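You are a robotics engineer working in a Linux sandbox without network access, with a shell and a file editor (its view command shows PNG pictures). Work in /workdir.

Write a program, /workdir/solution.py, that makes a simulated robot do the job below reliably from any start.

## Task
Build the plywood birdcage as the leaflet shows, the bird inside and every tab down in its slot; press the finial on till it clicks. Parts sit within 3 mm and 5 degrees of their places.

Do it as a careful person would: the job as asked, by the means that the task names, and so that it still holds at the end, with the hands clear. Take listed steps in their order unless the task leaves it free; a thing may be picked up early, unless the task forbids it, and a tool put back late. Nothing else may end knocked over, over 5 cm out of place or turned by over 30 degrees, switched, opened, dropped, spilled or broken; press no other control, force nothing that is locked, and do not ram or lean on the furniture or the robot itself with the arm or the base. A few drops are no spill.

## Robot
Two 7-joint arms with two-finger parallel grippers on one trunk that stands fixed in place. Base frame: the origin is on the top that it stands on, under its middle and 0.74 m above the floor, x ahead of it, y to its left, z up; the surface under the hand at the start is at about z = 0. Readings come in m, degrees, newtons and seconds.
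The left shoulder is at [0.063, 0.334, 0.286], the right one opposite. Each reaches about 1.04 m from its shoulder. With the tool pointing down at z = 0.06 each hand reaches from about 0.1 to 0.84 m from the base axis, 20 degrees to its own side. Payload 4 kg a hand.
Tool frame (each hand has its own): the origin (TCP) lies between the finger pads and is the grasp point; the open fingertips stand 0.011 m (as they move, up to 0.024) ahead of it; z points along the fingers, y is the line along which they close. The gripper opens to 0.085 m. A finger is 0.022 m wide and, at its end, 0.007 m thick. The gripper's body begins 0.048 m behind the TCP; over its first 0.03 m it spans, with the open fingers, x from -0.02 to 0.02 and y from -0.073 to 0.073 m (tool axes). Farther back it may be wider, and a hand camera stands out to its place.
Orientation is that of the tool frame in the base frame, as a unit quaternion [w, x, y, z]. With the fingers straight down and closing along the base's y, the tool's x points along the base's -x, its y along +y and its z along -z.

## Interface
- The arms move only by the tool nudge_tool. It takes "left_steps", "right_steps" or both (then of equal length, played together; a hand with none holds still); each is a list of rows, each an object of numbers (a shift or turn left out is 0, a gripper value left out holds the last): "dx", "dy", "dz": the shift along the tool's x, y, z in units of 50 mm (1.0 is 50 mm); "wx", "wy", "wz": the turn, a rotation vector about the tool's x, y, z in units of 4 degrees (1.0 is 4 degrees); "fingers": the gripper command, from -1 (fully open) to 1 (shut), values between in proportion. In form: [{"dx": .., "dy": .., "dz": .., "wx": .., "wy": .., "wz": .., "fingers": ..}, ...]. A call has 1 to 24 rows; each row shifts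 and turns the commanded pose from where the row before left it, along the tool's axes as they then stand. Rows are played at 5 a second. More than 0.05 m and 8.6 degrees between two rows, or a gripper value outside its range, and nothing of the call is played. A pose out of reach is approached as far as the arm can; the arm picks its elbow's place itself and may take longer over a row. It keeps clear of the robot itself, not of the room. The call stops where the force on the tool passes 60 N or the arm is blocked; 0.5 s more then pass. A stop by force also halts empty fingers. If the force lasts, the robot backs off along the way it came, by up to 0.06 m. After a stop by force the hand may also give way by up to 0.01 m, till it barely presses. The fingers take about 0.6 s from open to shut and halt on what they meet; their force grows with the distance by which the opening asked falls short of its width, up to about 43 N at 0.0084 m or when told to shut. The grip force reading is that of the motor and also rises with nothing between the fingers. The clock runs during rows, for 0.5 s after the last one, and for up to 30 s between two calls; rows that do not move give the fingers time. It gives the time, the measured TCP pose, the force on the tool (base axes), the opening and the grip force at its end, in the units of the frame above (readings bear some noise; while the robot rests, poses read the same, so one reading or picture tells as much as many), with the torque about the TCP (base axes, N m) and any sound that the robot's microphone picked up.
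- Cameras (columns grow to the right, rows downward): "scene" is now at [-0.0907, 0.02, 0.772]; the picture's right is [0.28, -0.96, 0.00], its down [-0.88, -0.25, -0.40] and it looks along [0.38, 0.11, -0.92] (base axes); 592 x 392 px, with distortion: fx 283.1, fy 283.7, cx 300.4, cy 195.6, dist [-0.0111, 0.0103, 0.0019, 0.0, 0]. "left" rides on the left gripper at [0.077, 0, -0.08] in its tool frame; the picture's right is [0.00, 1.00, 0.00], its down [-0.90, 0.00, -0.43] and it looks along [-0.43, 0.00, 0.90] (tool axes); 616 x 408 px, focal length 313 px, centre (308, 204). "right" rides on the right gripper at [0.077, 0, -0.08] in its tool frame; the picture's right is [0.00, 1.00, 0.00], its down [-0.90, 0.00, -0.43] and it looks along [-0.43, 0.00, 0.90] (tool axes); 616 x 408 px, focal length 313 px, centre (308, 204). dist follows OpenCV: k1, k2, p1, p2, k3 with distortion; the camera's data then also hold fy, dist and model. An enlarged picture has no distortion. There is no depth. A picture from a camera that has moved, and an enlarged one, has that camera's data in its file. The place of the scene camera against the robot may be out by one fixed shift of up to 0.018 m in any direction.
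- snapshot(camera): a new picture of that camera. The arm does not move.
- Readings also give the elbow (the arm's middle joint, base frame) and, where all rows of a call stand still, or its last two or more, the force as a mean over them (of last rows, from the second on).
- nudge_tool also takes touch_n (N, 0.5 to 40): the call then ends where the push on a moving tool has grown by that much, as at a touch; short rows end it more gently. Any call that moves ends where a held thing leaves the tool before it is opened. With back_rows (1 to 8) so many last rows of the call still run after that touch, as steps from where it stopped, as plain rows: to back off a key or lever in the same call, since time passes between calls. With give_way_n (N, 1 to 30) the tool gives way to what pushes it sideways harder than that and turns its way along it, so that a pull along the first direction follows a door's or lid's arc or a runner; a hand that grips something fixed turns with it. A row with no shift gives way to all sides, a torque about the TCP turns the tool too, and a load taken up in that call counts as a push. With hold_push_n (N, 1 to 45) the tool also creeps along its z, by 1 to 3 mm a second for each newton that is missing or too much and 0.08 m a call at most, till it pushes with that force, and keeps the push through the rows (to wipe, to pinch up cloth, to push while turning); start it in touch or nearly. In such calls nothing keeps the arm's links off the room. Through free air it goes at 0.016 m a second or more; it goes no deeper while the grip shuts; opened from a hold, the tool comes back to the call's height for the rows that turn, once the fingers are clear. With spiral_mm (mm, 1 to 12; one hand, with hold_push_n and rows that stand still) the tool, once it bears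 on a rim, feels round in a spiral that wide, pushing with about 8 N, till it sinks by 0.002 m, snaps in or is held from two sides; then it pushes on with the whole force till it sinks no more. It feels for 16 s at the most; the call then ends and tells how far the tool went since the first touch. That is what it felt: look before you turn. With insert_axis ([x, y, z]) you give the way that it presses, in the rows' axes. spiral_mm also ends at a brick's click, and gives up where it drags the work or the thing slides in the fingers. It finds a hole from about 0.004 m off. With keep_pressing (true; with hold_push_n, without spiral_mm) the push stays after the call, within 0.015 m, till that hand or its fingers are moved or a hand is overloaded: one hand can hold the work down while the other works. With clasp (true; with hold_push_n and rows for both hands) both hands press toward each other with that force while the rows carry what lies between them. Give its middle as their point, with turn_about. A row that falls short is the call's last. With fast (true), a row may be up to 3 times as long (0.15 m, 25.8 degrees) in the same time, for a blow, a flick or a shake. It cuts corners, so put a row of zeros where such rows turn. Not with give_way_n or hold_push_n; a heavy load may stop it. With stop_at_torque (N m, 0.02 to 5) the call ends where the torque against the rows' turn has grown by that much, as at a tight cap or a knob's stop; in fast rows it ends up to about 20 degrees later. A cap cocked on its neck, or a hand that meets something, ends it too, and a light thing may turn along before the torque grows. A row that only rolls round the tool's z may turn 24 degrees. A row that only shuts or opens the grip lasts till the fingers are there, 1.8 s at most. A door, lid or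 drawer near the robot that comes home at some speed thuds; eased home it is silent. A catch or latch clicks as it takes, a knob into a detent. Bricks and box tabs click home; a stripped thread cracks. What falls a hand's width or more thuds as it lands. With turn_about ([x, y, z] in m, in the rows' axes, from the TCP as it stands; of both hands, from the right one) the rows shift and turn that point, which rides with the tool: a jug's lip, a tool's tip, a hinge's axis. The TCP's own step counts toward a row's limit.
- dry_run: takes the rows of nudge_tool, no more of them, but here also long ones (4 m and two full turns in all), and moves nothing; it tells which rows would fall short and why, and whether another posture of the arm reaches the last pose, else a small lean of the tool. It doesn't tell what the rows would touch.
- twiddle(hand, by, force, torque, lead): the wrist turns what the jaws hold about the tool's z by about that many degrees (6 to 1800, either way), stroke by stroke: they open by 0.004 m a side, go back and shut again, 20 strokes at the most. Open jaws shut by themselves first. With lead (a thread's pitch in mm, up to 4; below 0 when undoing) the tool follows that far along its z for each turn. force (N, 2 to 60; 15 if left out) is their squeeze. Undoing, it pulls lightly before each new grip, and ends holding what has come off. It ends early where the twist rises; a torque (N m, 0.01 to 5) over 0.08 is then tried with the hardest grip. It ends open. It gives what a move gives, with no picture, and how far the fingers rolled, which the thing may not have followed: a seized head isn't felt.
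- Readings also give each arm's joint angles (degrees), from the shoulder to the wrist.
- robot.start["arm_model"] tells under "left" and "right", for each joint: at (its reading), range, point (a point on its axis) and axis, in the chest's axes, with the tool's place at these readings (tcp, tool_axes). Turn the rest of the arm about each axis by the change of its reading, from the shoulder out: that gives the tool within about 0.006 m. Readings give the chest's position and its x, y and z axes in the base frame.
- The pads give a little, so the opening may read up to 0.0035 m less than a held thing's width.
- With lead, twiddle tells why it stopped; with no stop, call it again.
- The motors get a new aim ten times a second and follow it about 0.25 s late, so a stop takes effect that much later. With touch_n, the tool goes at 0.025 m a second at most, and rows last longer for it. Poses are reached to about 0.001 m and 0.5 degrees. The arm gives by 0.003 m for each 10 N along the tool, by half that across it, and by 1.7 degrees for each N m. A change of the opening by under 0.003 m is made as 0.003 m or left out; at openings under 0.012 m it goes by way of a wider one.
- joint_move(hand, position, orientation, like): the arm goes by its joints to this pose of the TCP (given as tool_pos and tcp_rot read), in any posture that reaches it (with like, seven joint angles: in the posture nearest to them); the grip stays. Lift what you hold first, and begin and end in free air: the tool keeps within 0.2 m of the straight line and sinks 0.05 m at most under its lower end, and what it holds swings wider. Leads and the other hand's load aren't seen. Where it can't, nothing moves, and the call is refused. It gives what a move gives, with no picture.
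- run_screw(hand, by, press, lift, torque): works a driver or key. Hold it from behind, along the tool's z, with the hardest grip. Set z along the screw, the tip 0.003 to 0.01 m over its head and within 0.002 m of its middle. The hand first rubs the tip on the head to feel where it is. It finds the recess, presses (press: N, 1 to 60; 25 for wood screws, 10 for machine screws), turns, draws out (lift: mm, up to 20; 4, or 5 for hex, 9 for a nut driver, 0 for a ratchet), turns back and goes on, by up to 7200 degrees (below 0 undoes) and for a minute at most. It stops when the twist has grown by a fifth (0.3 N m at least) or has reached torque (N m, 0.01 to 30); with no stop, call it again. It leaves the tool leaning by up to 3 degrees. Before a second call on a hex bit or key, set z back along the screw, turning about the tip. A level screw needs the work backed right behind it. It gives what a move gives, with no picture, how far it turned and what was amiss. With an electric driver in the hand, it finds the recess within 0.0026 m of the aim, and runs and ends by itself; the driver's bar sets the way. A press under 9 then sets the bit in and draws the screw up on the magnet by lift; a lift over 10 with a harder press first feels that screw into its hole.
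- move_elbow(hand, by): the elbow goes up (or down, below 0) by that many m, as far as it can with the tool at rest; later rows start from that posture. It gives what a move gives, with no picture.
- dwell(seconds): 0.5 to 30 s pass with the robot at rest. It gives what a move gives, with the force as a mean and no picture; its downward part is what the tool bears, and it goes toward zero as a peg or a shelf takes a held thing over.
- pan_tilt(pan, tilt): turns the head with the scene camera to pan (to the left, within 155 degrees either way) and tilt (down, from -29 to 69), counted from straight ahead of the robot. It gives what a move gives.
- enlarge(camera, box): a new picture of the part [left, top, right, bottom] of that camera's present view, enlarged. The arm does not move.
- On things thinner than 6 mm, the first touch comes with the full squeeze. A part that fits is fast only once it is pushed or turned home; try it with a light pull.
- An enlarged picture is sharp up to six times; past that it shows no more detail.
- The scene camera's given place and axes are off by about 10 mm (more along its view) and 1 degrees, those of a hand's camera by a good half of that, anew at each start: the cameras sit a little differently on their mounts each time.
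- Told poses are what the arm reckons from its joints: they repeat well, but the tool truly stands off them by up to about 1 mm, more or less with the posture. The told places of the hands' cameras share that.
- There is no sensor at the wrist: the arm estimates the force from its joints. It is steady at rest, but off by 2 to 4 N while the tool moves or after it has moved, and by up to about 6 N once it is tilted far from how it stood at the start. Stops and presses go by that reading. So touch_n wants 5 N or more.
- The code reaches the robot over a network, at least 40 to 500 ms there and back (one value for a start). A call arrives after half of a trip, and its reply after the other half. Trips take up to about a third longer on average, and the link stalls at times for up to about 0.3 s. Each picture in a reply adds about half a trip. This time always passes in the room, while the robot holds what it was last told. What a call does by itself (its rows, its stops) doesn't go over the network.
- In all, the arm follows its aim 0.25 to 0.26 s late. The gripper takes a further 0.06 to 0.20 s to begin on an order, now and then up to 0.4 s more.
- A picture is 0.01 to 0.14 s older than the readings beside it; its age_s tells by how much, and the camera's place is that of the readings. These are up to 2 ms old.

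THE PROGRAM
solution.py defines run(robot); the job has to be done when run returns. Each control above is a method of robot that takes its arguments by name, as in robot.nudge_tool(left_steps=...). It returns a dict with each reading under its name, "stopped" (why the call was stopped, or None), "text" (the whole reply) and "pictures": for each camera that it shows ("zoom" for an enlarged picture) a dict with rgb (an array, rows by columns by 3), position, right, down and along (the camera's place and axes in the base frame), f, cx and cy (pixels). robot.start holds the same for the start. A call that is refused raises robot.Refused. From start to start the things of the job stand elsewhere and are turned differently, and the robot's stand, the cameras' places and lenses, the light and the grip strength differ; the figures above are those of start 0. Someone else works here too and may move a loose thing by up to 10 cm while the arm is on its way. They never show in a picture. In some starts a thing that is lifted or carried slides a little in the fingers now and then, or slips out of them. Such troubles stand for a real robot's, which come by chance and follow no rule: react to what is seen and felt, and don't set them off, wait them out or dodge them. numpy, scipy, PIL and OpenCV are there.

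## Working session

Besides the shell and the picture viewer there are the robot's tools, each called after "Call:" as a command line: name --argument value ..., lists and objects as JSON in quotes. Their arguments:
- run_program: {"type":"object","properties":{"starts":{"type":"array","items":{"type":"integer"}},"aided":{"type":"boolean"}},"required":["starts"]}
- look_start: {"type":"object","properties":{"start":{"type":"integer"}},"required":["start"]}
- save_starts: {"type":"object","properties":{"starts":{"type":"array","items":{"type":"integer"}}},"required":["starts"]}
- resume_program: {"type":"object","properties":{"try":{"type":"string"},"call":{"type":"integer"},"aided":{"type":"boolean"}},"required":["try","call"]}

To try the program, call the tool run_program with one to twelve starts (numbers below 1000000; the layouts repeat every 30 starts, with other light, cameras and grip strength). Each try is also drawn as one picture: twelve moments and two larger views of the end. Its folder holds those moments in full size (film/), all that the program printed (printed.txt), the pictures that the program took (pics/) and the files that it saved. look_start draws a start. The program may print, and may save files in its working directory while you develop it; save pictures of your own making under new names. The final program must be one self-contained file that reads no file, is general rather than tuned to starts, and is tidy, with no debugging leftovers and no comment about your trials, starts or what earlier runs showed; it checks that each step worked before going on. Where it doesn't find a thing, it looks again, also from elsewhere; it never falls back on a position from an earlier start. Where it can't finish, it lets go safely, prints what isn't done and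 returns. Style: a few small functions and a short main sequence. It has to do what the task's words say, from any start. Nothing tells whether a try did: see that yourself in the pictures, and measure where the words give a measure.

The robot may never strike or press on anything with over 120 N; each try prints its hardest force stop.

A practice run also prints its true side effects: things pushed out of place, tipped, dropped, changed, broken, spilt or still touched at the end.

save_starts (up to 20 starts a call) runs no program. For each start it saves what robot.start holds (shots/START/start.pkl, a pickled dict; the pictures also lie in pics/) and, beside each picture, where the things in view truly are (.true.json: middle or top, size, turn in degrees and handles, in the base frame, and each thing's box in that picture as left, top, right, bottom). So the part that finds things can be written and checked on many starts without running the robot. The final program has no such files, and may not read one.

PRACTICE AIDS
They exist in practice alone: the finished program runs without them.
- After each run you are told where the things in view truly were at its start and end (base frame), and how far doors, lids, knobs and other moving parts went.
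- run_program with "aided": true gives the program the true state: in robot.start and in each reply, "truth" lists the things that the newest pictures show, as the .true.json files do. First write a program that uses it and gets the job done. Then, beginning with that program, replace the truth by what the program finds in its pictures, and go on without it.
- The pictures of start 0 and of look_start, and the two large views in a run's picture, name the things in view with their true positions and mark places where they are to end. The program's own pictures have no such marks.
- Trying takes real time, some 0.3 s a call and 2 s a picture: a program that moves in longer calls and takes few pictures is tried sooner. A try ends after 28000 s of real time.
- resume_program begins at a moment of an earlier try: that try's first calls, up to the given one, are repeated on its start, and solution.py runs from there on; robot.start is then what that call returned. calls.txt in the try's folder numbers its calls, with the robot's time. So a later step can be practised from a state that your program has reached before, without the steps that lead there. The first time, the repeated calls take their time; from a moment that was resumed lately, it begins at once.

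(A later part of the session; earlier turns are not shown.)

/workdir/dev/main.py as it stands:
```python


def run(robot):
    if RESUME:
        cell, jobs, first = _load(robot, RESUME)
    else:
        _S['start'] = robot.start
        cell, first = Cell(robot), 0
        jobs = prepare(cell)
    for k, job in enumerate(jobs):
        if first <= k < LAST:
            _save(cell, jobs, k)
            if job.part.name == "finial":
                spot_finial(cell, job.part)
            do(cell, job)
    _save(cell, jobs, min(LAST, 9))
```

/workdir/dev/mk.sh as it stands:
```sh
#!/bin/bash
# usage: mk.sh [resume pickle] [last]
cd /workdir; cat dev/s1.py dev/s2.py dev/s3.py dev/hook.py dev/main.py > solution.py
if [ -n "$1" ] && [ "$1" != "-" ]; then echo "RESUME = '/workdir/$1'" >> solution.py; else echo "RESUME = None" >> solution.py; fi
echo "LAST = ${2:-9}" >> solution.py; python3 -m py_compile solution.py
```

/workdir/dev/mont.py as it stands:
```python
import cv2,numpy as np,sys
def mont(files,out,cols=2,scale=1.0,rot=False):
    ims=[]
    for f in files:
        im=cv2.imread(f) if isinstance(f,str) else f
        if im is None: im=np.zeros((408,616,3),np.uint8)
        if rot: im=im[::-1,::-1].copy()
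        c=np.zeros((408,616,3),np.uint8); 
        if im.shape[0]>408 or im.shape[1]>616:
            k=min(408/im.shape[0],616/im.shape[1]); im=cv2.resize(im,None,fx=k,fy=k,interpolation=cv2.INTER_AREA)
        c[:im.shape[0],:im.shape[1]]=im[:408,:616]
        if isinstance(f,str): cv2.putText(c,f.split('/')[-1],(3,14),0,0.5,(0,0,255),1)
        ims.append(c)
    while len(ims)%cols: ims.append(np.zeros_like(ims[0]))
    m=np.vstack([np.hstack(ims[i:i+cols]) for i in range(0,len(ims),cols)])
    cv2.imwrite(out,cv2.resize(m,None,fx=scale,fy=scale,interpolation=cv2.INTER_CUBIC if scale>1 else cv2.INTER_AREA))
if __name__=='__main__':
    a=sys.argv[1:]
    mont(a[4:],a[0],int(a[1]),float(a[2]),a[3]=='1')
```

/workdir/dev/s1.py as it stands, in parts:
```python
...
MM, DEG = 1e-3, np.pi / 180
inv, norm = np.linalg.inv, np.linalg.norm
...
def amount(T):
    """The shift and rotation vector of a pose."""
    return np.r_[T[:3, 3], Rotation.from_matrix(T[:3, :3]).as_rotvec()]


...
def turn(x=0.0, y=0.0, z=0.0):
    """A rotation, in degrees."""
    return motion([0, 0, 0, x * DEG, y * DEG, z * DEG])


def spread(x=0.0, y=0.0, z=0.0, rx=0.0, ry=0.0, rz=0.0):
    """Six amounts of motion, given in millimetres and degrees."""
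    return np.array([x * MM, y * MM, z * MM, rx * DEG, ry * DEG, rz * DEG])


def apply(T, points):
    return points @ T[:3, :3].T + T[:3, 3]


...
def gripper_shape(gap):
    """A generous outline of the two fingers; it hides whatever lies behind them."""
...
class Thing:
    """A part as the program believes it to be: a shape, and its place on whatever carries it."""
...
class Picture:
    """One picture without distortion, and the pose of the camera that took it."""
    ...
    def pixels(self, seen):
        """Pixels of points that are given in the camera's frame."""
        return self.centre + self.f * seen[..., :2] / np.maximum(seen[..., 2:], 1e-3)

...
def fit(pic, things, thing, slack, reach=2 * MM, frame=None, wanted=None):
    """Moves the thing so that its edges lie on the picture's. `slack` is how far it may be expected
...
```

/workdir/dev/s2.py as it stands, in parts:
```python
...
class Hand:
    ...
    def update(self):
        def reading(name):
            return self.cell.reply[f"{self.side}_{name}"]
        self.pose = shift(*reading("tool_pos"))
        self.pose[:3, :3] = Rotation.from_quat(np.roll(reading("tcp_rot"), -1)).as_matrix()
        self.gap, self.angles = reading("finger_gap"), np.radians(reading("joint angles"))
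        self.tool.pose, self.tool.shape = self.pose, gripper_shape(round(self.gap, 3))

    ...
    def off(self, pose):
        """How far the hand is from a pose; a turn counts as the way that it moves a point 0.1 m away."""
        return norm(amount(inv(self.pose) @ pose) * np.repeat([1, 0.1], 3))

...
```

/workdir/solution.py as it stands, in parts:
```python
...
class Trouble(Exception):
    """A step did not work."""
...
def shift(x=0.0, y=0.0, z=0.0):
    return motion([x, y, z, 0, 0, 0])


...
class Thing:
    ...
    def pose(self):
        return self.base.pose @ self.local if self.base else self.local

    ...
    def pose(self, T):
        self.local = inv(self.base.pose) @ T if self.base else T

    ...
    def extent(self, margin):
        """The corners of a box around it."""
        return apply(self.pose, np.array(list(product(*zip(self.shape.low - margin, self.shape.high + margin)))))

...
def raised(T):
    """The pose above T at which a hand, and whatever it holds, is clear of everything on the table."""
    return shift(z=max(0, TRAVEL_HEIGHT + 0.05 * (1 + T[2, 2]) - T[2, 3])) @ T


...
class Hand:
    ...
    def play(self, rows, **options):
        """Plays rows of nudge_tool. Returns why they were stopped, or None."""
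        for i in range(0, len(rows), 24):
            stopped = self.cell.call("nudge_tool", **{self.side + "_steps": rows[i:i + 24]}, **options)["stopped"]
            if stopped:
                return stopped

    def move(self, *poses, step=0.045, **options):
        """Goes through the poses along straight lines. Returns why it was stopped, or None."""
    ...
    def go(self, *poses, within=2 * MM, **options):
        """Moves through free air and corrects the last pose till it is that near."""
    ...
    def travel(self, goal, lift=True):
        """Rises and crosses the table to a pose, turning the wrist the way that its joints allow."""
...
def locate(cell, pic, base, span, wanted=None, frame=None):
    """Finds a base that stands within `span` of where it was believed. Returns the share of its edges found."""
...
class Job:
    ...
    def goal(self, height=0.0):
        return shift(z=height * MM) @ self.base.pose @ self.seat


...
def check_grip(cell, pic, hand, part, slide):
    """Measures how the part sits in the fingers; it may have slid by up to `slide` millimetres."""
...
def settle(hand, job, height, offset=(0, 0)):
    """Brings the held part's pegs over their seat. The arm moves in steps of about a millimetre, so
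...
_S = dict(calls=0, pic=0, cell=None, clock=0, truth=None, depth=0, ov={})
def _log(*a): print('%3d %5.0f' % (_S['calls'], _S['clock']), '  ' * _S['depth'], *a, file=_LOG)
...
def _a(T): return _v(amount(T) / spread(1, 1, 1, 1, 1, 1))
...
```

```bash
cd /workdir; cat runs/016_start2/log.txt | grep -v 'scan plinth' | awk 'NR<8 || /resid|calib|=|door|side|bird|!|TROUBLE/ || $1>45' | cut -c1-200 | sed -e 's/  */ /g' | head -220
```

```text
 5 18 best board 2 0.74 [294.40 -94.62 0.00 0.00 0.00 -86.69]
 5 18 best stand 4 0.65 [331.27 270.33 0.00 0.00 0.00 -97.14]
 5 18 best plinth 5 0.93 [248.45 75.85 0.00 0.00 0.00 -79.46]
 6 22 calibrate left plinth
 8 26 fit plinth 0.96 [1.52 -0.46 1.07 -0.00 -0.00 -1.19] -> [252.28 80.09 1.07 -0.00 -0.00 -80.66]
 10 29 fit plinth 0.97 [-0.10 0.51 -0.79 -0.15 0.05 0.11] -> [252.77 80.28 3.28 -0.15 0.05 -80.54]
 10 29 fit plinth 0.97 [-0.00 0.00 0.00 -0.00 0.00 0.00] -> [252.77 80.28 3.28 -0.16 0.05 -80.54]
 24 51 resid [[0.22, 0.64, 0.42, 0.14, 0.22, 0.1], [0.22, 0.0, -0.29, -0.04, -0.08, -0.08], [-0.16, 0.09, 0.35, 0.3, -0.11, 0.03], [-0.32, -0.04, -0.2, -0.16, 0.14, -0.02], [-0.39, -0.07, -0.03,
 24 51 = [-3.36 -4.13 1.23 0.11 0.17 0.08][250.17 84.40 0.00 0.00 0.00 -80.58]TRUE plinth-est [-1.17 0.60 0.00] yaw -171.0 tilt 0 calls 18
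 25 57 calibrate right plinth
 43 87 resid [[0.17, -0.23, 0.32, -0.94, -0.08, 0.28], [0.04, 0.18, 0.16, -0.11, -0.17, -0.09], [0.12, -0.16, -0.16, -0.49, -0.2, 0.03], [-0.31, -0.17, 0.04, 0.06, 0.74, -0.3], [-0.22, 0.53, -0.
 43 87 = [-2.47 -7.98 -9.01 0.50 -0.53 0.18][247.84 85.26 0.00 0.00 0.00 -80.54]TRUE plinth-est [1.16 -0.26 0.00] yaw -171.0 tilt 0 calls 18
 43 87 plan bird
 43 87 = right grip [0.00 0.00 58.00 180.00 0.00 180.00] seat [0.00 0.00 18.00 0.00 0.00 0.00] calls 0
 43 87 pick right bird
 46 96 scan board 0.69 [0.00 -5.00 0.00 0.00 0.00 -0.00]
 46 96 fit board 0.72 [3.50 0.70 0.41 0.00 0.00 -1.05] -> [289.70 -88.95 0.41 0.00 0.00 -87.74]
 49 99 scan board 0.69 [-0.00 0.00 0.00 0.00 0.00 0.00]
 49 99 fit board 0.76 [-0.21 0.32 0.85 0.02 0.00 -0.06] -> [290.01 -88.72 0.85 0.02 0.00 -87.81]
 49 99 fit bird 0.85 [0.10 -0.02 0.05 -0.04 0.15 -0.12] -> [296.53 -63.55 14.91 -0.02 0.16 -87.92]
 54 106 = gap 0.0061 inhand [-0.10 0.00 -0.11 -0.00 0.08 0.00] J [9.0, 40.0, -58.0, 120.0, 47.0, 47.0, -3.0] TRUE bird-est [0.55 -1.08 -1.02] yaw -88.0 tilt 0 calls 11
 54 106 insert right bird
 56 108 fit plinth 0.95 [0.03 -0.61 -0.14 -0.00 0.01 -0.03] -> [247.25 85.13 -0.14 -0.00 0.01 -80.57]
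 58 111 fit plinth 0.91 [-0.58 0.21 0.36 -0.00 0.00 0.03] -> [247.36 85.74 0.36 -0.00 0.00 -80.53]
 58 111 check_grip right bird 10
 58 111 scan bird 0.54 [-1.00 0.00 1.00 -0.00 -0.00 0.00]
 58 111 fit bird 0.23 [0.15 0.11 0.16 0.01 -0.26 -0.04] -> [247.42 85.99 42.09 0.11 -0.12 -80.54]
 58 111 = slid [1.11 0.11 -1.16 -0.01 -0.26 0.04]TRUE bird-est [1.83 -2.17 -1.59] yaw -81.0 tilt 0 calls 0
 59 112 settle right bird 12 (0, 0)
 60 113 = [0.38 -0.27 0.02 0.10 -0.11 -0.01] calls 1
 61 113 fit plinth 0.87 [0.05 0.10 0.48 0.00 -0.00 0.02] -> [247.46 85.71 0.48 0.00 -0.00 -80.52]
 61 113 check_grip right bird 10
 61 113 scan bird 0.50 [-0.19 0.00 1.01 0.00 -0.80 -0.00]
 61 113 fit bird 0.34 [-0.23 0.48 0.12 0.04 0.16 -0.12] -> [245.93 85.17 30.60 0.17 -0.53 -80.61]
 61 113 = slid [1.07 0.44 -1.12 -0.04 -0.64 0.12]TRUE bird-est [1.37 -2.53 -2.08] yaw -81.0 tilt 0 calls 0
 61 113 settle right bird 12 (0, 0)
 66 117 = [-0.53 -0.60 -0.35 0.01 0.01 -0.10] calls 5
 67 119 ! nudge_tool stopped in row 7 (right hand): the force on the tool changed [[-0.7, -0.5, 0.0]] []
 67 119 = [-0.13 -0.48 1.35 0.08 -0.07 -0.10] J [33.0, 49.0, -54.0, 102.0, 48.0, 54.0, -8.0] TRUE bird-est [0.26 -1.92 -1.34] yaw -81.0 tilt 0 calls 13
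 67 119 let_go right bird
 71 123 fit plinth 0.82 [0.28 -0.38 -0.04 -0.00 -0.00 0.16] -> [246.34 85.24 -0.04 -0.00 -0.00 -80.36]
 71 123 scan bird 0.79 [0.00 0.00 0.00 -0.00 0.00 0.00]
 71 123 fit bird 0.89 [0.12 -0.28 1.29 0.31 -0.65 -0.11] -> [246.08 85.07 19.24 0.31 -0.65 -80.47]
 71 123 = [0.12 -0.28 1.29 0.31 -0.65 -0.11]TRUE bird-est [1.29 -1.47 -0.73] yaw -81.0 tilt 0 calls 4
 71 123 SAVED job 1 at call 71
 71 123 plan door
 71 123 = right grip [0.00 0.00 87.00 180.00 -12.00 180.00] seat [0.00 -42.00 18.00 0.00 0.00 0.00] calls 0
 71 123 pick right door
 74 128 scan stand 0.71 [-5.00 5.00 0.00 0.00 0.00 -2.22]
 74 128 fit stand 0.83 [1.52 -0.11 1.59 -0.00 0.00 1.20] -> [335.90 282.60 1.59 -0.00 0.00 -98.16]
 77 130 scan stand 0.84 [1.20 1.20 0.00 0.00 0.00 -0.00]
 77 130 fit stand 0.88 [-0.28 -0.85 0.82 -0.03 -0.06 -0.02] -> [336.12 281.64 0.82 -0.03 -0.06 -98.18]
 77 130 fit door 0.81 [0.20 -0.13 -0.07 -0.02 -0.17 -0.06] -> [246.89 294.29 18.80 -0.05 -0.23 -98.24]
 82 137 = gap 0.0042 inhand [-0.49 -0.00 0.51 -0.00 0.37 0.00] J [51.0, 57.0, -49.0, 68.0, 45.0, 62.0, -18.0] TRUE door-est [-0.15 -0.77 -0.20] yaw -98.0 tilt 0 calls 11
 82 137 insert right door
 84 140 fit plinth 0.95 [0.07 -0.88 0.33 -0.02 -0.00 -0.08] -> [245.49 85.02 0.33 -0.02 -0.00 -80.44]
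 87 143 fit plinth 0.92 [0.11 0.40 0.46 -0.02 0.02 0.15] -> [245.90 84.98 0.46 -0.02 0.02 -80.29]
 87 143 check_grip right door 10
 87 143 scan door 0.55 [-0.49 0.00 0.10 0.00 -0.00 0.00]
 87 143 fit door 0.80 [-0.16 0.61 0.03 -0.01 0.06 -0.09] -> [199.37 78.51 45.12 0.01 0.34 -80.70]
 87 143 = slid [0.57 0.62 -0.01 -0.01 0.06 0.09]TRUE door-est [1.59 -1.26 -1.12] yaw -81.0 tilt 1 calls 0
 88 144 settle right door 16 (0, 0)
 89 145 = [-0.51 -0.18 -0.55 0.12 -0.11 0.13] calls 1
 90 145 fit plinth 0.87 [0.40 0.38 0.23 -0.01 0.01 0.04] -> [246.34 84.64 0.23 -0.01 0.01 -80.25]
 90 145 check_grip right door 10
 90 145 scan door 0.60 [-0.49 -0.00 0.10 0.00 0.00 0.00]
 90 145 fit door 0.66 [-0.22 0.63 0.03 -0.04 0.11 -0.02] -> [202.58 78.07 34.06 0.03 -0.12 -80.07]
 90 145 = slid [0.55 0.69 -0.02 0.03 0.11 0.02]TRUE door-est [1.46 -1.16 -1.06] yaw -80.0 tilt 0 calls 0
 90 145 settle right door 16 (0, 0)
 92 147 = [0.92 0.06 -0.00 0.08 -0.05 0.17] calls 2
 93 150 ! nudge_tool stopped in row 9 (right hand): the force on the tool changed [[-0.9, 0.6, 1.3]] []
 93 150 = [0.61 0.01 0.70 0.08 -0.05 0.17] J [28.0, 40.0, -56.0, 115.0, 48.0, 38.0, -12.0] TRUE door-est [-0.01 -0.95 -0.93] yaw -80.0 tilt 0 calls 11
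 93 150 let_go right door
 97 153 fit plinth 0.78 [0.09 0.21 0.34 -0.02 0.00 0.02] -> [244.98 84.32 0.34 -0.02 0.00 -79.79]
 97 153 scan door 0.72 [-0.00 -0.00 1.00 -0.00 -0.00 0.00]
 97 153 fit door 0.97 [0.08 -0.17 -0.44 -0.01 -0.13 -0.09] -> [203.50 76.77 18.91 -0.03 -0.13 -79.89]
 97 153 = [0.08 -0.17 0.56 -0.01 -0.13 -0.09]TRUE door-est [1.49 -0.87 -0.91] yaw -80.0 tilt 0 calls 4
 97 153 SAVED job 2 at call 97
 97 153 plan side
 97 153 = right grip [0.00 0.00 87.00 180.00 -12.00 180.00] seat [42.00 -0.00 18.00 0.00 0.00 90.00] calls 0
 97 153 pick right side
100 158 scan stand 0.82 [0.00 -0.00 0.00 0.00 0.00 0.00]
100 158 fit stand 0.84 [-0.10 -0.55 0.67 -0.01 -0.00 0.02] -> [335.59 281.82 0.67 -0.01 -0.00 -98.16]
103 161 scan stand 0.79 [1.20 1.20 0.00 0.00 0.00 0.50]
103 161 fit stand 0.85 [-1.18 -0.89 0.85 -0.01 -0.06 -0.46] -> [335.88 281.75 0.85 -0.01 -0.06 -98.12]
103 161 fit side 0.83 [0.12 1.49 -0.02 0.99 -0.11 0.16] -> [307.64 285.68 18.84 0.98 -0.18 -97.96]
108 168 = gap 0.0042 inhand [0.30 -0.00 0.45 0.00 0.13 -0.00] J [47.0, 58.0, -48.0, 65.0, 44.0, 62.0, -11.0] TRUE side-est [0.37 -1.15 0.27] yaw -98.0 tilt 1 calls 11
108 168 insert right side
110 172 fit plinth 0.84 [1.23 -0.39 0.36 0.01 0.01 0.22] -> [244.81 83.05 0.36 0.01 0.01 -79.57]
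112 175 fit plinth 0.80 [0.47 0.19 0.79 0.09 0.06 -0.53] -> [244.87 83.80 0.79 0.09 0.06 -79.61]
112 175 check_grip right side 10
112 175 scan side 0.39 [-0.36 -0.00 2.45 0.00 0.57 -0.00]
112 175 fit side 0.66 [0.14 0.54 -0.12 -0.15 -0.08 -0.10] -> [252.08 38.56 47.48 -0.17 0.51 10.21]
112 175 = slid [-0.04 0.78 -2.39 0.13 0.49 0.13]TRUE side-est [1.57 -0.75 -2.48] yaw 10.0 tilt 0 calls 0
113 176 settle right side 16 (0, 0)
115 178 = [-0.95 0.08 0.51 0.02 -0.13 0.20] calls 2
116 178 fit plinth 0.80 [0.23 -0.27 0.73 0.08 0.07 -0.00] -> [244.64 83.52 0.73 0.08 0.07 -79.61]
116 178 check_grip right side 10
116 178 scan side 0.43 [0.21 -0.00 0.98 -0.00 -0.00 0.00]
116 178 fit side 0.74 [-0.17 0.51 -0.08 -0.12 0.09 -0.16] -> [251.75 42.53 34.04 0.16 -0.65 10.47]
116 178 = slid [0.01 0.69 -0.91 0.09 0.09 0.18]TRUE side-est [1.70 -0.33 -1.03] yaw 10.0 tilt 0 calls 0
116 178 settle right side 16 (0, 0)
122 183 = [0.16 -0.30 0.24 -0.03 0.04 0.04] calls 6
123 185 ! nudge_tool stopped in row 9 (right hand): the force on the tool changed [[-3.0, -0.2, 0.1]] []
123 185 = [-0.06 0.26 0.04 -0.01 0.05 0.16] J [16.0, 63.0, -78.0, 99.0, 53.0, 74.0, 84.0] TRUE side-est [1.93 -0.39 -0.72] yaw 10.0 tilt 0 calls 15
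123 185 let_go right side
127 189 fit plinth 0.76 [-0.15 0.26 0.60 0.07 0.06 -0.07] -> [244.86 83.72 0.60 0.07 0.06 -79.68]
127 189 scan side 0.89 [0.00 -0.00 0.00 0.00 0.00 0.00]
127 189 fit side 0.93 [0.30 0.03 0.14 -0.01 -0.10 0.21] -> [252.66 42.46 18.70 0.05 -0.17 10.53]
127 189 = [0.30 0.03 0.14 -0.01 -0.10 0.21]TRUE side-est [1.46 -0.41 -0.70] yaw 10.0 tilt 0 calls 4
127 189 SAVED job 3 at call 127
127 189 plan side
127 189 = right grip [0.00 0.00 87.00 180.00 -12.00 180.00] seat [-42.00 0.00 18.00 0.00 0.00 -90.00] calls 0
127 189 pick right side
130 196 scan stand 0.72 [0.00 -0.00 0.00 0.00 0.00 -0.00]
130 196 fit stand 0.81 [-0.64 -0.66 0.43 -0.00 0.00 -0.06] -> [335.31 282.48 0.43 -0.00 0.00 -98.18]
132 198 scan stand 0.76 [1.20 0.00 0.00 0.00 0.00 -0.00]
132 198 fit stand 0.93 [-0.28 0.26 0.78 -0.00 -0.05 0.11] -> [335.44 281.54 0.78 -0.00 -0.05 -98.06]
132 198 fit side 1.00 [0.13 -0.03 0.04 0.02 -0.19 -0.01] -> [365.09 277.22 18.82 0.02 -0.23 -98.07]
137 204 = gap 0.0042 inhand [0.38 0.00 0.27 -0.00 0.05 0.00] J [42.0, 60.0, -50.0, 59.0, 44.0, 65.0, -3.0] TRUE side-est [0.30 -0.86 -1.32] yaw -98.0 tilt 0 calls 10
137 204 insert right side
139 208 fit plinth 0.82 [-0.66 0.49 0.24 -0.02 0.02 -0.14] -> [245.23 84.45 0.24 -0.02 0.02 -79.82]
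141 211 fit plinth 0.82 [-0.69 0.47 0.79 -0.09 0.08 0.08] -> [245.77 84.04 0.79 -0.09 0.08 -79.74]
141 211 check_grip right side 10
141 211 scan side 0.57 [-0.95 -0.00 -2.44 -0.00 0.29 -0.00]
141 211 fit side 0.80 [0.16 0.79 -0.21 -0.02 -0.04 0.04] -> [237.99 129.84 42.13 -0.09 0.24 -169.69]
141 211 = slid [-0.14 0.82 2.68 0.03 0.25 -0.04]TRUE side-est [0.17 -0.74 -2.13] yaw -170.0 tilt 1 calls 0
143 213 settle right side 16 (0, 0)
145 215 = [-0.67 0.02 -0.69 0.05 -0.09 -0.06] calls 2
146 215 fit plinth 0.84 [-0.24 -0.07 0.84 -0.07 0.09 0.08] -> [245.66 84.27 0.84 -0.07 0.09 -79.66]
146 215 check_grip right side 10
146 215 scan side 0.46 [-0.95 0.00 -2.44 -0.00 0.29 0.00]
146 215 fit side 0.81 [0.23 0.75 -0.29 -0.01 -0.07 0.06] -> [236.93 127.47 34.40 -0.06 -0.32 -169.72]
146 215 = slid [-0.18 0.77 2.76 0.02 0.22 -0.06]TRUE side-est [-0.17 -1.46 -2.40] yaw -170.0 tilt 0 calls 0
146 215 settle right side 16 (0, 0)
148 217 = [-0.42 0.16 -0.02 0.08 -0.02 -0.13] calls 2
149 218 ! nudge_tool stopped in row 4 (right hand): the force on the tool changed [[0.3, 0.6, 1.6]] []
150 219 settle right side 16 (0, 0)
151 220 = [0.35 0.03 -0.03 0.07 -0.13 -0.13] calls 1
152 220 fit plinth 0.84 [-0.12 0.02 0.72 -0.07 0.09 -0.07] -> [245.65 84.39 0.72 -0.07 0.09 -79.73]
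152 220 check_grip right side 10
152 220 scan side 0.51 [-0.52 -0.00 -2.45 0.00 0.00 0.00]
152 220 fit side 0.74 [-0.12 0.74 -0.10 0.11 0.08 -0.11] -> [235.81 127.44 34.77 0.06 -0.44 -169.88]
152 220 = slid [-0.01 0.58 2.60 -0.13 0.08 0.09]TRUE side-est [-0.12 -1.54 -2.76] yaw -170.0 tilt 0 calls 0
152 220 settle right side 16 (0, 0)
161 227 = [0.08 0.12 -0.12 0.18 -0.28 -0.24] calls 9
162 228 ! nudge_tool stopped in row 4 (right hand): the force on the tool changed [[-2.0, 1.5, 0.2]] []
163 229 settle right side 16 (0, 0.6)
167 232 = [-0.12 0.58 0.48 0.07 -0.27 -0.22] calls 4
168 232 fit plinth 0.83 [0.06 -0.00 0.66 -0.07 0.08 0.03] -> [245.66 84.32 0.66 -0.07 0.08 -79.70]
168 232 check_grip right side 10
168 232 scan side 0.52 [-0.52 0.00 -2.45 0.00 -0.00 -0.00]
168 232 fit side 0.79 [-0.02 0.77 -0.30 0.03 0.09 0.02] -> [236.40 126.84 35.07 -0.04 -0.43 -169.74]
168 232 = slid [-0.17 0.72 2.77 -0.03 0.09 -0.02]TRUE side-est [0.28 -0.87 -2.07] yaw -170.0 tilt 0 calls 0
168 232 settle right side 16 (0, 0.6)
170 234 = [0.95 0.55 -0.16 0.10 -0.27 -0.13] calls 2
171 235 ! nudge_tool stopped in row 4 (right hand): the force on the tool changed [[-2.6, 1.4, 0.5]] []
172 236 settle right side 16 (0, -0.6)
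175 238 = [-0.24 -0.45 -0.26 0.10 -0.27 -0.13] calls 3
176 238 fit plinth 0.85 [-0.01 -0.25 0.74 -0.07 0.08 -0.03] -> [245.41 84.29 0.74 -0.07 0.08 -79.74]
176 238 check_grip right side 10
176 238 scan side 0.53 [-0.67 0.00 -3.52 0.00 0.29 0.00]
176 238 fit side 0.79 [0.23 0.79 -0.18 0.02 -0.06 -0.03] -> [235.99 127.93 33.42 -0.01 -0.31 -169.84]
176 238 = slid [-0.66 0.76 3.65 -0.02 0.22 0.03]TRUE side-est [0.79 -0.96 -1.42] yaw -170.0 tilt 0 calls 0
176 238 settle right side 16 (0, -0.6)
181 243 = [-0.25 -0.86 -0.49 0.09 -0.14 -0.14] calls 5
182 244 ! nudge_tool stopped in row 4 (right hand): the force on the tool changed [[-2.4, 2.0, 0.7]] []
183 245 settle right side 16 (0.7, 0)
184 246 = [0.31 -0.05 -0.39 0.09 -0.14 -0.14] calls 1
185 246 fit plinth 0.84 [-0.06 -0.02 0.78 -0.08 0.09 0.00] -> [245.37 84.34 0.78 -0.08 0.09 -79.73]
185 246 check_grip right side 10
185 246 scan side 0.51 [-0.67 -0.00 -3.52 0.00 0.29 0.00]
185 246 fit side 0.78 [0.18 0.89 -0.05 0.12 -0.09 0.03] -> [235.48 127.35 34.67 0.06 -0.35 -169.79]
185 246 = slid [-0.55 0.71 3.54 -0.12 0.19 -0.05]TRUE side-est [0.28 -1.44 -1.67] yaw -170.0 tilt 0 calls 0
185 246 settle right side 16 (0.7, 0)
193 252 = [0.15 0.07 0.39 0.10 -0.15 0.04] calls 8
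194 253 ! nudge_tool stopped in row 4 (right hand): the force on the tool changed [[-1.6, 0.3, 1.0]] []
195 254 settle right side 16 (-0.7, 0)
204 261 = [-0.64 -0.40 0.49 0.10 -0.15 0.04] calls 9
205 261 fit plinth 0.85 [-0.14 0.36 0.82 -0.07 0.09 0.03] -> [245.70 84.54 0.82 -0.07 0.09 -79.70]
205 261 check_grip right side 10
205 261 scan side 0.54 [-0.67 -0.00 -3.52 -0.00 0.29 0.00]
205 261 fit side 0.77 [0.23 0.74 -0.17 -0.01 -0.08 0.02] -> [236.45 128.38 35.33 -0.07 -0.33 -169.78]
205 261 = slid [-0.64 0.75 3.65 0.01 0.21 -0.02]TRUE side-est [0.30 -1.37 -1.33] yaw -170.0 tilt 0 calls 0
205 261 settle right side 16 (-0.7, 0)
208 264 = [0.06 -0.20 -0.17 0.06 -0.15 -0.12] calls 3
209 265 ! nudge_tool stopped in row 4 (right hand): the force on the tool changed [[0.0, 0.5, 0.4]] []
210 266 TROUBLE the side does not go in
```

```bash
cd /workdir && R=runs/016_start2; grep resid $R/log.txt; python3 dev/mont.py /tmp/m.png 2 1.4 0 $R/ov141.jpg $R/ov152.jpg $R/raw152.png $R/raw185.png
```

```text
 24    51    resid [[0.22, 0.64, 0.42, 0.14, 0.22, 0.1], [0.22, 0.0, -0.29, -0.04, -0.08, -0.08], [-0.16, 0.09, 0.35, 0.3, -0.11, 0.03], [-0.32, -0.04, -0.2, -0.16, 0.14, -0.02], [-0.39, -0.07, -0.03, -0.05, -0.15, 0.15], [0.21, -0.15, 0.34, -0.26, 0.41, 0.16], [-0.09, -0.32, -0.23, -0.41, -0.44, -0.19], [0.31, -0.15, -0.36, 0.29, -0.36, -0.15]]
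 43    87    resid [[0.17, -0.23, 0.32, -0.94, -0.08, 0.28], [0.04, 0.18, 0.16, -0.11, -0.17, -0.09], [0.12, -0.16, -0.16, -0.49, -0.2, 0.03], [-0.31, -0.17, 0.04, 0.06, 0.74, -0.3], [-0.22, 0.53, -0.54, 0.7, -0.42, 0.22], [0.01, -0.2, 0.17, -0.27, 0.15, -0.33], [-0.15, -0.01, -0.24, -0.14, -0.03, 0.21], [0.35, 0.06, 0.24, -0.49, -0.17, -0.02]]
```

View /tmp/m.png

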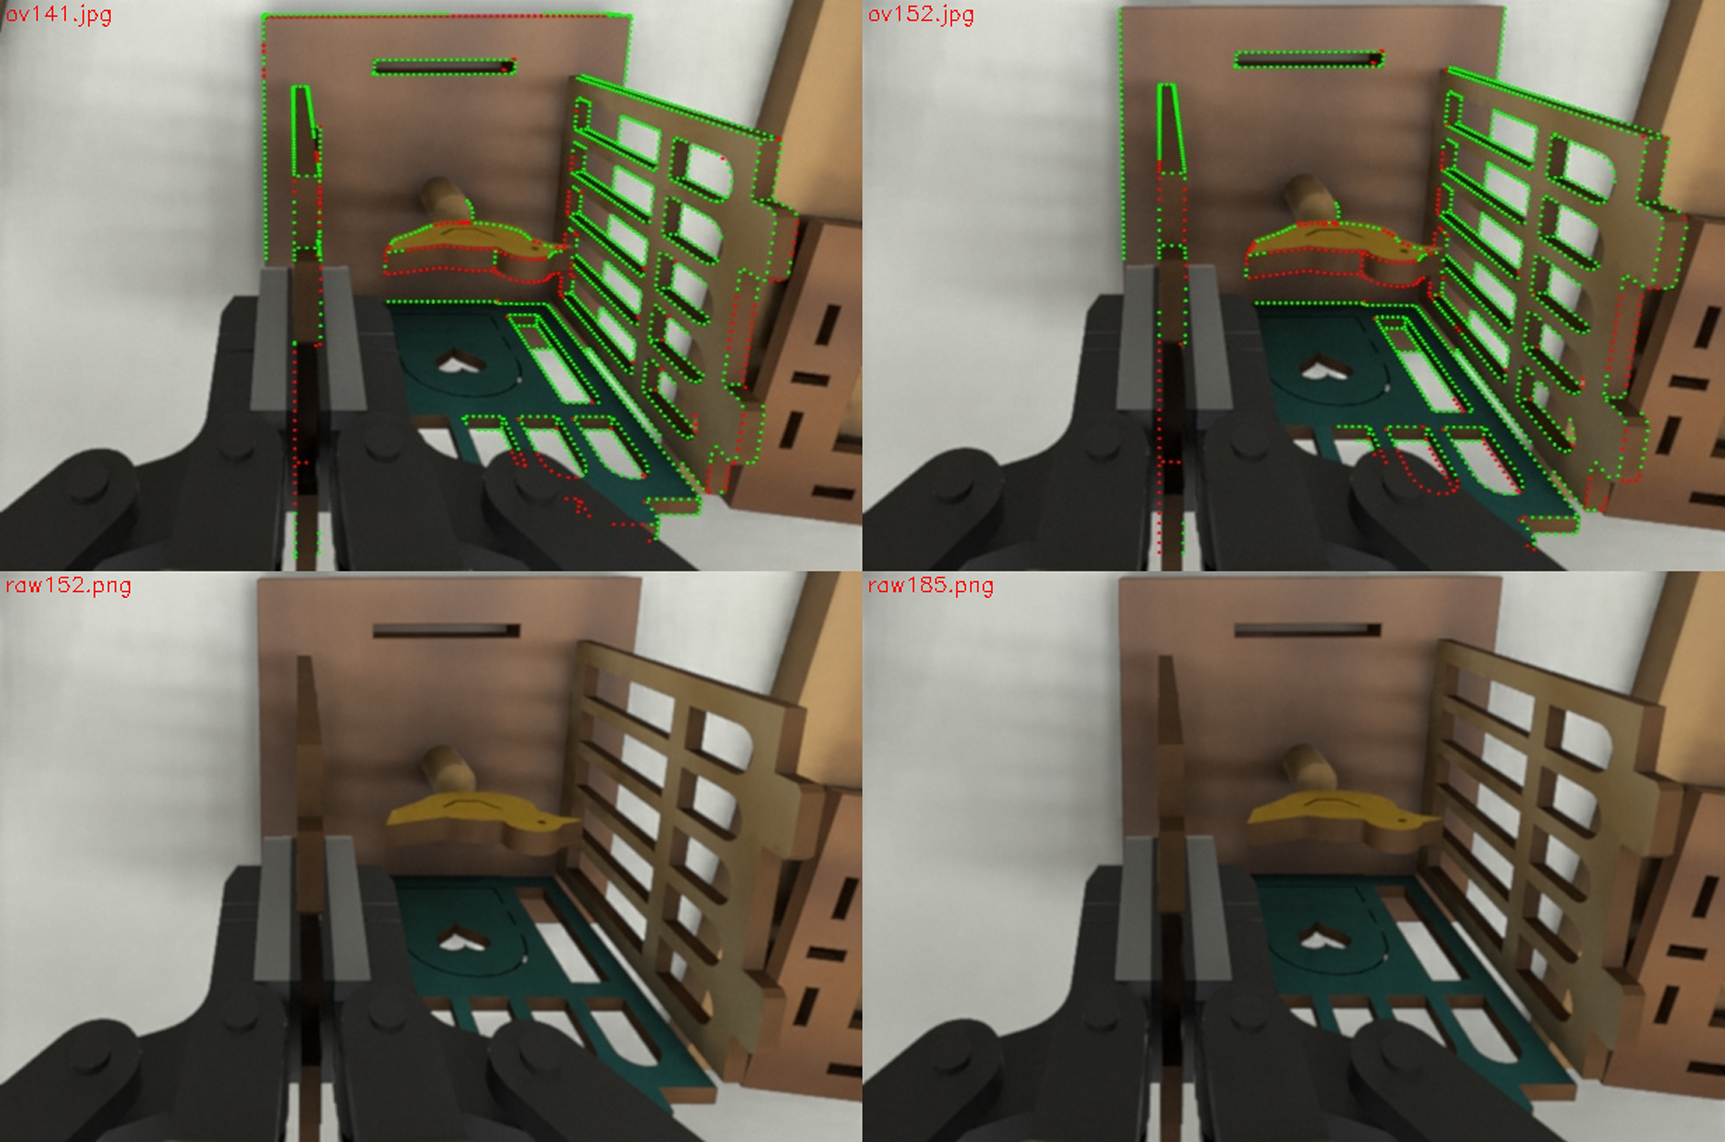

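```bash
cd /workdir && cat > dev/off.py <<'E'
import sys,pickle,time,json,glob
for f in('s1','s2','s3','ov'): exec(open(f'/workdir/dev/{f}.py').read())
def load(run,n,k=1):
    R=glob.glob(f'/workdir/runs/{run:03d}_*')[0]
    d=pickle.load(open(f'{R}/st{n:03d}_{k}.pkl','rb'))
    pic=Picture.__new__(Picture); pic.__dict__.update(d['pic']); pic.rgb=cv2.imread(f'{R}/raw{n:03d}.png')[...,::-1].astype(np.float32).copy()
    T=[Thing(nm,None,l,gripper_shape(round(d['gaps'][i],3)) if i<2 else None) for i,(nm,b,l) in enumerate(d['things'])]
    for t,(nm,b,l) in zip(T,d['things']): t.base=None if b is None else T[b]
    return pic,T,T[d['thing']]
def A(T): return (amount(T)/spread(1,1,1,1,1,1)).round(2).tolist()
E
cat > /tmp/a.py <<'E'
exec(open('/workdir/dev/off.py').read())
for n in (90,116,146,152,168,176,185,205):
    pic,T,part=load(16,n,3); pl=T[2]; b=pl.pose
    r=fit(pic,T,pl,spread(3,3,0.3,0.03,0.03,2),1*MM,None,[pl]); print(n,part.name,round(r,2),A(inv(b)@pl.pose),end=' ')
    r=fit(pic,T,pl,spread(3,3,3,1,1,2),1*MM,None,[pl]); print(round(r,2),A(inv(b)@pl.pose))
E
python3 /tmp/a.py; sed -n '149p;162p;171p' runs/016_start2/calls.txt; ls runs/016_start2/film | head -20
```

```text
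90 door 0.89 [-0.0, -0.05, 0.05, 0.0, 0.01, 0.01] 0.85 [-0.01, -0.04, -0.0, 0.32, 0.36, 0.04]
116 side 0.73 [-0.18, 0.04, 0.1, -0.0, -0.0, -0.14] 0.89 [0.04, -0.41, 0.86, 0.14, -0.66, -0.25]
146 side 0.89 [-0.28, -0.02, 0.1, -0.0, 0.0, -0.15] 0.97 [-0.33, -0.01, 0.39, -0.15, 0.34, -0.1]
152 side 0.95 [-0.24, -0.02, 0.14, -0.0, 0.0, -0.03] 0.97 [-0.33, -0.04, 0.49, -0.24, 0.38, -0.06]
168 side 0.9 [-0.21, -0.08, 0.1, -0.0, 0.0, -0.01] 0.91 [-0.29, -0.05, 0.41, -0.17, 0.38, -0.03]
176 side 0.96 [-0.22, -0.04, 0.13, -0.0, 0.0, -0.05] 0.95 [-0.31, -0.05, 0.47, -0.23, 0.38, -0.08]
185 side 0.97 [-0.23, -0.07, 0.15, -0.0, 0.0, -0.03] 0.97 [-0.31, -0.06, 0.45, -0.15, 0.35, -0.05]
205 side 0.97 [-0.24, -0.06, 0.15, -0.0, 0.0, -0.05] 0.97 [-0.3, -0.06, 0.37, -0.14, 0.26, -0.06]
149 218.2 s nudge_tool
162 228.4 s nudge_tool
171 235.3 s nudge_tool
00_0s.png
01_22s.png
02_42s.png
03_62s.png
04_84s.png
05_101s.png
06_114s.png
07_137s.png
08_161s.png
09_196s.png
10_231s.png
11_266s.png
```

```bash
cd /workdir && cat > dev/x1.py <<'E'

def insert(cell, hand, job, grip):
    part, how = job.part, job.how
    def look():
        pic = hand.look(np.vstack([job.base.extent(12*MM), part.extent(10 * MM)]))
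        _S['quiet'] = 1
        b = job.base.pose
        locate(cell, pic, job.base, 6*MM, [job.base]); check_grip(cell, pic, hand, part, 10)
        _S['quiet'] = 0
        return _a(inv(b) @ job.base.pose)
    err = lambda: _a(inv(job.goal()) @ part.pose)
    hand.travel(raised(job.goal() @ inv(part.local)))
    hand.go(job.goal(28) @ inv(part.local), step=0.02); look()
    how.play = (0.45, 0.2)
    trials = [(0, y, None) for y in (-0.9, -0.6, -0.3, 0, 0.3, 0.6)] + [(x, -0.3, None) for x in (-2, -1, 1, 2)]
    trials += [(x, y, m) for m in ('spiral', 'wiggle') for x, y in ((0, 0.7), (0, -1.3), (1, 0.7), (-1, -1.3), (0, 1.3), (-1, 0.7))]
    for x, y, m in trials:
        settle(hand, job, 18, (x, y)); e0 = err()
        hand.move(shift(z=-24 * MM) @ hand.pose, step=2.5 * MM, touch_n=7); e1 = err(); e2 = txt = ''
        h = (inv(job.goal()) @ part.pose)[2, 3]
        if h > 6 * MM and m == 'spiral':
            d = (hand.pose[:3, :3].T @ [0, 0, -1.]).tolist(); t = _S['clock']
            hand.play([{}] * 2, hold_push_n=10, spiral_mm=2, insert_axis=d); e2 = err(); txt = str(cell.reply['stopped']) + ' %.1fs' % (_S['clock'] - t)
        if h > 6 * MM and m == 'wiggle':
            P = hand.pose
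            hand.move(*[shift(z=-1.5 * MM) @ P @ shift(y=v * MM) for v in (0, 1, -1, 2, -2, 0)], step=0.7 * MM); e2 = err()
            hand.move(shift(z=-18 * MM) @ hand.pose, step=2.5 * MM, touch_n=7); e2 += err()
        hand.move(shift(z=(0.019 - (inv(job.goal()) @ part.pose)[2, 3])) @ hand.pose, step=5 * MM)
        _log('TRIAL', x, y, m, e0, e1, e2, txt, 'moved', look())
    raise Trouble('done')
E
dev/mk.sh runs/016_start2/job3.pkl 4; cat dev/x1.py >> solution.py
```

```text
(no output)
```

Call:
resume_program --try "016_start2" --call 127 --aided true

```text
start 2: the program crashed; ended at 476 s after 212 calls; force stops 0; side effects: cage side is still touched; picture: runs/017_start2/film.png
truly, at the start (base frame, m): cage plinth middle [0.249, 0.085, 0.009], turned -171.0 degrees; cage door middle [0.248, 0.294, 0.06], turned -98.0 degrees; cage side middle [0.308, 0.285, 0.06], turned -98.0 degrees; cage side middle [0.367, 0.276, 0.06], turned -98.0 degrees; cage side middle [0.426, 0.268, 0.06], turned -98.0 degrees; yellow bird middle [0.298, -0.064, 0.04], turned -88.0 degrees; roof frame middle [0.209, -0.093, 0.025], turned -88.0 degrees; slotted arch middle [0.354, -0.088, 0.035], turned -88.0 degrees; spiked arch middle [0.414, -0.086, 0.04], turned -88.0 degrees; yellow finial middle [0.496, -0.203, 0.008], turned 108.0 degrees; slotted stand middle [0.337, 0.281, 0.009], turned -98.0 degrees; birdcage leaflet middle [0.621, 0.073, 0.133], turned -84.0 degrees; parts board middle [0.291, -0.09, 0.011], turned -88.0 degrees; button tin middle [0.383, 0.65, 0.008], turned -110.0 degrees; dark arm middle [0.388, -0.318, 0.008], turned 0.0 degrees; tape dispenser middle [0.678, 0.58, 0.036], turned -76.0 degrees
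truly, at the end (base frame, m): cage plinth middle [0.239, 0.09, 0.009], turned -167.0 degrees; cage door middle [0.198, 0.08, 0.06], turned -77.0 degrees; cage side middle [0.248, 0.049, 0.06], turned 13.0 degrees; cage side middle [0.229, 0.132, 0.082], turned -167.0 degrees; cage side middle [0.426, 0.268, 0.06], turned -98.0 degrees; yellow bird middle [0.238, 0.09, 0.044], turned -77.0 degrees; roof frame middle [0.208, -0.093, 0.025], turned -88.0 degrees; slotted arch middle [0.353, -0.088, 0.035], turned -88.0 degrees; spiked arch middle [0.413, -0.086, 0.04], turned -88.0 degrees; yellow finial middle [0.496, -0.203, 0.008], turned 108.0 degrees; slotted stand middle [0.337, 0.281, 0.009], turned -98.0 degrees; parts board middle [0.291, -0.09, 0.011], turned -88.0 degrees; ribbon reel middle [0.268, 0.65, 0.008], turned -75.0 degrees; button tin middle [0.383, 0.65, 0.008], turned -110.0 degrees; birdcage leaflet middle [0.621, 0.073, 0.133], turned -84.0 degrees
truly, parts that move: pink mailer right front ear turns from 90 (shut) to 0 (open) degrees: -0 at the start, -0 to -0 on the way, -0 at the end
Traceback (most recent call last):
  File "solution.py", line 1109, in run
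    do(cell, job)
    ~~^^^^^^^^^^^
  File "solution.py", line 985, in do
    insert(cell, hand, job, grip)
    ~~~~~~^^^^^^^^^^^^^^^^^^^^^^^
  File "solution.py", line 1142, in insert
    raise Trouble('done')
<run_path>.Trouble: done
```

```bash
cd /workdir; grep -E 'TRIAL|= slid' runs/017_start2/log.txt | sed -e 's/  */ /g' | awk '/TRIAL/ || NR<3' | cut -c1-330; grep '!' runs/017_start2/log.txt | grep -v 'stopped in row' | head -5 | cut -c1-250
```

```text
141 211 = slid [-0.62 0.76 3.29 0.07 0.46 -0.01]TRUE side-est [0.80 -1.54 -1.19] yaw -169.0 tilt 1 calls 0
150 218 = slid [-0.51 0.71 3.11 -0.11 0.14 -0.02]TRUE side-est [0.50 -1.15 -1.96] yaw -170.0 tilt 0 calls 0
150 218 TRIAL 0 -0.9 None [0.35 -0.64 17.67 -0.20 0.12 -0.15] [0.08 -1.00 13.77 -0.20 0.12 -0.15] moved [0.01 0.02 -0.03 0.00 0.00 0.01]
155 222 TRIAL 0 -0.6 None [0.52 -0.52 18.59 0.00 0.02 -0.19] [0.58 -0.50 13.99 -0.02 -0.21 -0.18] moved [-0.05 -0.00 0.04 -0.00 0.00 0.02]
170 234 TRIAL 0 -0.3 None [-0.58 0.11 17.37 -0.02 -0.22 -0.17] [-0.04 -0.17 14.87 -0.03 -0.33 -0.17] moved [-0.08 0.22 0.00 0.00 -0.00 0.01]
181 243 TRIAL 0 0 None [0.25 -0.31 18.76 -0.01 -0.20 -0.20] [-0.22 -0.01 14.46 -0.02 -0.31 -0.20] moved [-0.05 -0.33 -0.09 0.01 0.00 0.03]
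194 253 TRIAL 0 0.3 None [-0.46 0.64 18.60 -0.14 -0.32 -0.22] [0.57 -0.28 14.50 -0.02 -0.33 -0.23] moved [0.09 -0.09 -0.05 -0.00 -0.00 -0.06]
201 259 TRIAL 0 0.6 None [0.32 0.58 17.86 -0.02 -0.28 -0.26] [0.32 -0.54 14.66 -0.02 -0.28 -0.26] moved [-0.10 0.15 -0.03 -0.00 0.00 -0.01]
206 263 TRIAL -2 -0.3 None [-1.81 -0.31 17.81 -0.01 -0.09 -0.15] [-2.10 -0.77 14.01 -0.01 -0.09 -0.15] moved [0.11 0.01 0.05 -0.00 -0.00 -0.04]
211 267 TRIAL -1 -0.3 None [-0.53 -0.35 17.85 -0.08 0.28 -0.19] [-0.93 -0.79 14.65 0.02 0.14 -0.21] moved [-0.05 0.06 0.10 0.00 -0.00 0.01]
216 271 TRIAL 1 -0.3 None [1.39 -0.31 18.03 -0.12 0.10 -0.12] [0.73 -0.60 14.33 -0.12 0.10 -0.12] moved [0.14 0.21 0.05 0.00 0.00 0.06]
233 284 TRIAL 2 -0.3 None [2.00 0.36 17.53 -0.19 -0.09 0.27] [2.02 -0.05 14.13 -0.19 -0.09 0.27] moved [0.09 -0.17 -0.08 -0.00 -0.00 -0.01]
240 293 TRIAL 0 0.7 spiral [-0.47 0.68 18.23 -0.09 -0.03 -0.14] [-0.17 0.73 12.93 0.01 -0.17 -0.17] [-0.66 1.40 0.55 0.71 -0.10 -0.12] stopped in row 2 (right hand): it sank and bears again, or is held from two sides; the commanded pose is now the measured one 2.8s moved [-0.94 -1.24 -0.30 0.01 0.00 0.50]
246 314 TRIAL 0 -1.3 spiral [-0.14 -1.31 18.55 -0.06 0.24 -0.03] [-0.30 -1.46 14.65 -0.07 0.13 -0.03] [-0.80 -2.72 14.26 0.07 0.34 -1.08] None 17.1s moved [-0.08 0.44 0.24 -0.01 0.00 -0.10]
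252 336 TRIAL 1 0.7 spiral [0.66 0.82 18.28 0.14 -0.03 0.09] [1.67 0.44 13.17 0.23 -0.28 0.07] [0.94 0.52 10.98 0.08 0.09 0.44] None 17.2s moved [-1.43 -0.15 -0.03 -0.00 -0.00 1.14]
259 359 TRIAL -1 -1.3 spiral [-0.98 -1.22 17.70 -0.15 0.20 0.07] [-0.98 -1.05 12.39 0.05 0.05 -0.07] [-0.60 -2.98 11.51 0.07 0.39 -1.34] None 17.1s moved [-0.43 0.10 -0.01 -0.00 -0.00 0.03]
270 370 TRIAL 0 1.3 spiral [-0.51 1.39 18.35 -0.10 0.09 -0.13] [0.09 1.51 -2.05 0.11 0.07 -0.28] moved [-0.78 -1.01 0.06 0.00 -0.00 0.24]
276 393 TRIAL -1 0.7 spiral [-1.06 0.74 18.90 -0.03 0.12 0.18] [-1.03 0.51 11.00 0.08 0.10 0.16] [-1.32 0.31 -2.59 0.23 0.43 -0.78] None 18.2s moved [-2.86 -3.36 0.06 -0.00 -0.00 0.51]
291 410 TRIAL 0 0.7 wiggle [-0.18 0.35 17.57 0.24 0.10 0.17] [0.22 -0.15 10.27 0.24 0.10 0.17] [-0.04 -0.01 10.17 0.25 0.21 0.17][0.06 1.04 9.67 0.46 0.19 0.03] moved [0.17 0.01 0.14 0.00 -0.00 -0.02]
299 422 TRIAL 0 -1.3 wiggle [0.03 -1.38 17.74 -0.13 0.17 -0.03] [-0.10 -2.07 9.84 -0.10 0.28 0.08] [-0.10 -2.07 9.84 -0.10 0.28 0.08][0.16 -1.61 9.84 -0.00 0.15 0.07] moved [-0.03 0.17 -0.17 -0.00 0.00 0.01]
311 436 TRIAL 1 0.7 wiggle [0.97 0.92 17.83 -0.08 -0.14 0.16] [0.84 0.00 10.03 0.01 -0.26 0.04] [0.34 0.48 9.93 0.04 -0.02 0.05][0.84 0.95 9.33 0.26 -0.06 0.01] moved [-0.14 0.06 0.18 0.00 -0.00 -0.04]
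322 451 TRIAL -1 -1.3 wiggle [-1.07 -1.36 17.90 0.05 -0.11 -0.01] [-0.03 -1.29 9.80 0.05 -0.11 -0.01] [-0.03 -1.35 9.69 -0.18 -0.07 0.03][0.37 -0.78 9.70 0.16 -0.12 -0.03] moved [0.36 0.26 -0.12 -0.00 0.00 0.06]
329 463 TRIAL 0 1.3 wiggle [0.46 1.13 18.26 0.11 -0.00 -0.06] [0.71 0.46 9.66 0.11 -0.00 -0.06] [0.32 0.55 8.46 0.11 -0.00 -0.06][-0.01 0.91 -3.04 0.12 0.12 -0.05] moved [-1.56 -1.57 0.11 -0.00 -0.00 0.45]
339 476 TRIAL -1 0.7 wiggle [-1.54 0.93 17.69 -0.03 -0.13 0.11] [-1.21 0.14 10.29 -0.03 -0.13 0.11] [-1.49 0.10 10.09 -0.13 -0.01 0.12][-0.85 0.63 9.79 0.17 -0.27 -0.03] moved [-0.04 0.13 -0.13 0.00 0.00 0.01]
244   314  ! nudge_tool the right tool went since the first touch: [-0.0005, 0.001,  [[-1.2, 0.1, 10.0]] []
250   335  ! nudge_tool the right tool went since the first touch: [-0.0004, 0.0006, [[-0.1, 0.0, 7.7]] []
257   358  ! nudge_tool the right tool went since the first touch: [-0.0012, 0.0015, [[0.0, -2.5, 8.1]] []
274   392  ! nudge_tool the right tool went since the first touch: [-0.0003, 0.0005, [[2.0, 0.6, 6.4]] []
```

```bash
cd /workdir && cat > /tmp/a.py <<'E'
exec(open('/workdir/dev/off.py').read())
pic,T,part=load(16,152,4); pl=T[2]
seat=pl.pose@turn(z=270)@shift(0,-0.042,0.018)
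print('cam in seat',A(inv(seat)@pic.pose)); print('tool',A(inv(seat)@T[1].pose)); print('part',A(inv(seat)@part.pose), pic.f,pic.centre)
px=lambda F,p: pic.pixels(apply(inv(pic.pose)@F,np.array(p)*MM)).round(1).tolist()
print(px(part.pose,[(39,-2,0),(39,2,0),(-39,-2,0),(-39,2,0),(39,-2,90),(39,2,90),(-39,-2,90),(-39,2,90)]))
print(px(seat,[(39,0,0),(-39,0,0),(39,-16,0),(-39,-16,0),(39,100,0),(-39,100,0)]))
im=cv2.resize(pic.rgb[20:260,170:260,::-1],None,fx=4,fy=4,interpolation=cv2.INTER_CUBIC)
im=(255*(im.clip(0,255)/255)**.6).astype(np.uint8)
o=im.copy()
def line(F,a,b,c):
    a,b=((np.array(px(F,[a,b]))-(170,20)+.5)*4-.5).round().astype(int); cv2.line(o,tuple(a.tolist()),tuple(b.tolist()),c,1)
for s in(-1,1):
    line(seat,(-60,2.3*s,0),(60,2.3*s,0),(0,0,255))
    for x in(-39,39): line(part.pose,(x,2*s,0),(x,2*s,90),(0,255,0))
    line(part.pose,(-39,2*s,90),(39,2*s,90),(0,255,0))
line(seat,(-60,-16,0),(60,-16,0),(255,0,0))
cv2.imwrite('/tmp/m.png',np.hstack([im,o]))
E
python3 /tmp/a.py
```

```text
Traceback (most recent call last):
  File "/tmp/a.py", line 2, in <module>
    pic,T,part=load(16,152,4); pl=T[2]
               ~~~~^^^^^^^^^^
  File "<string>", line 5, in load
FileNotFoundError: [Errno 2] No such file or directory: '/workdir/runs/016_start2/st152_4.pkl'
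```

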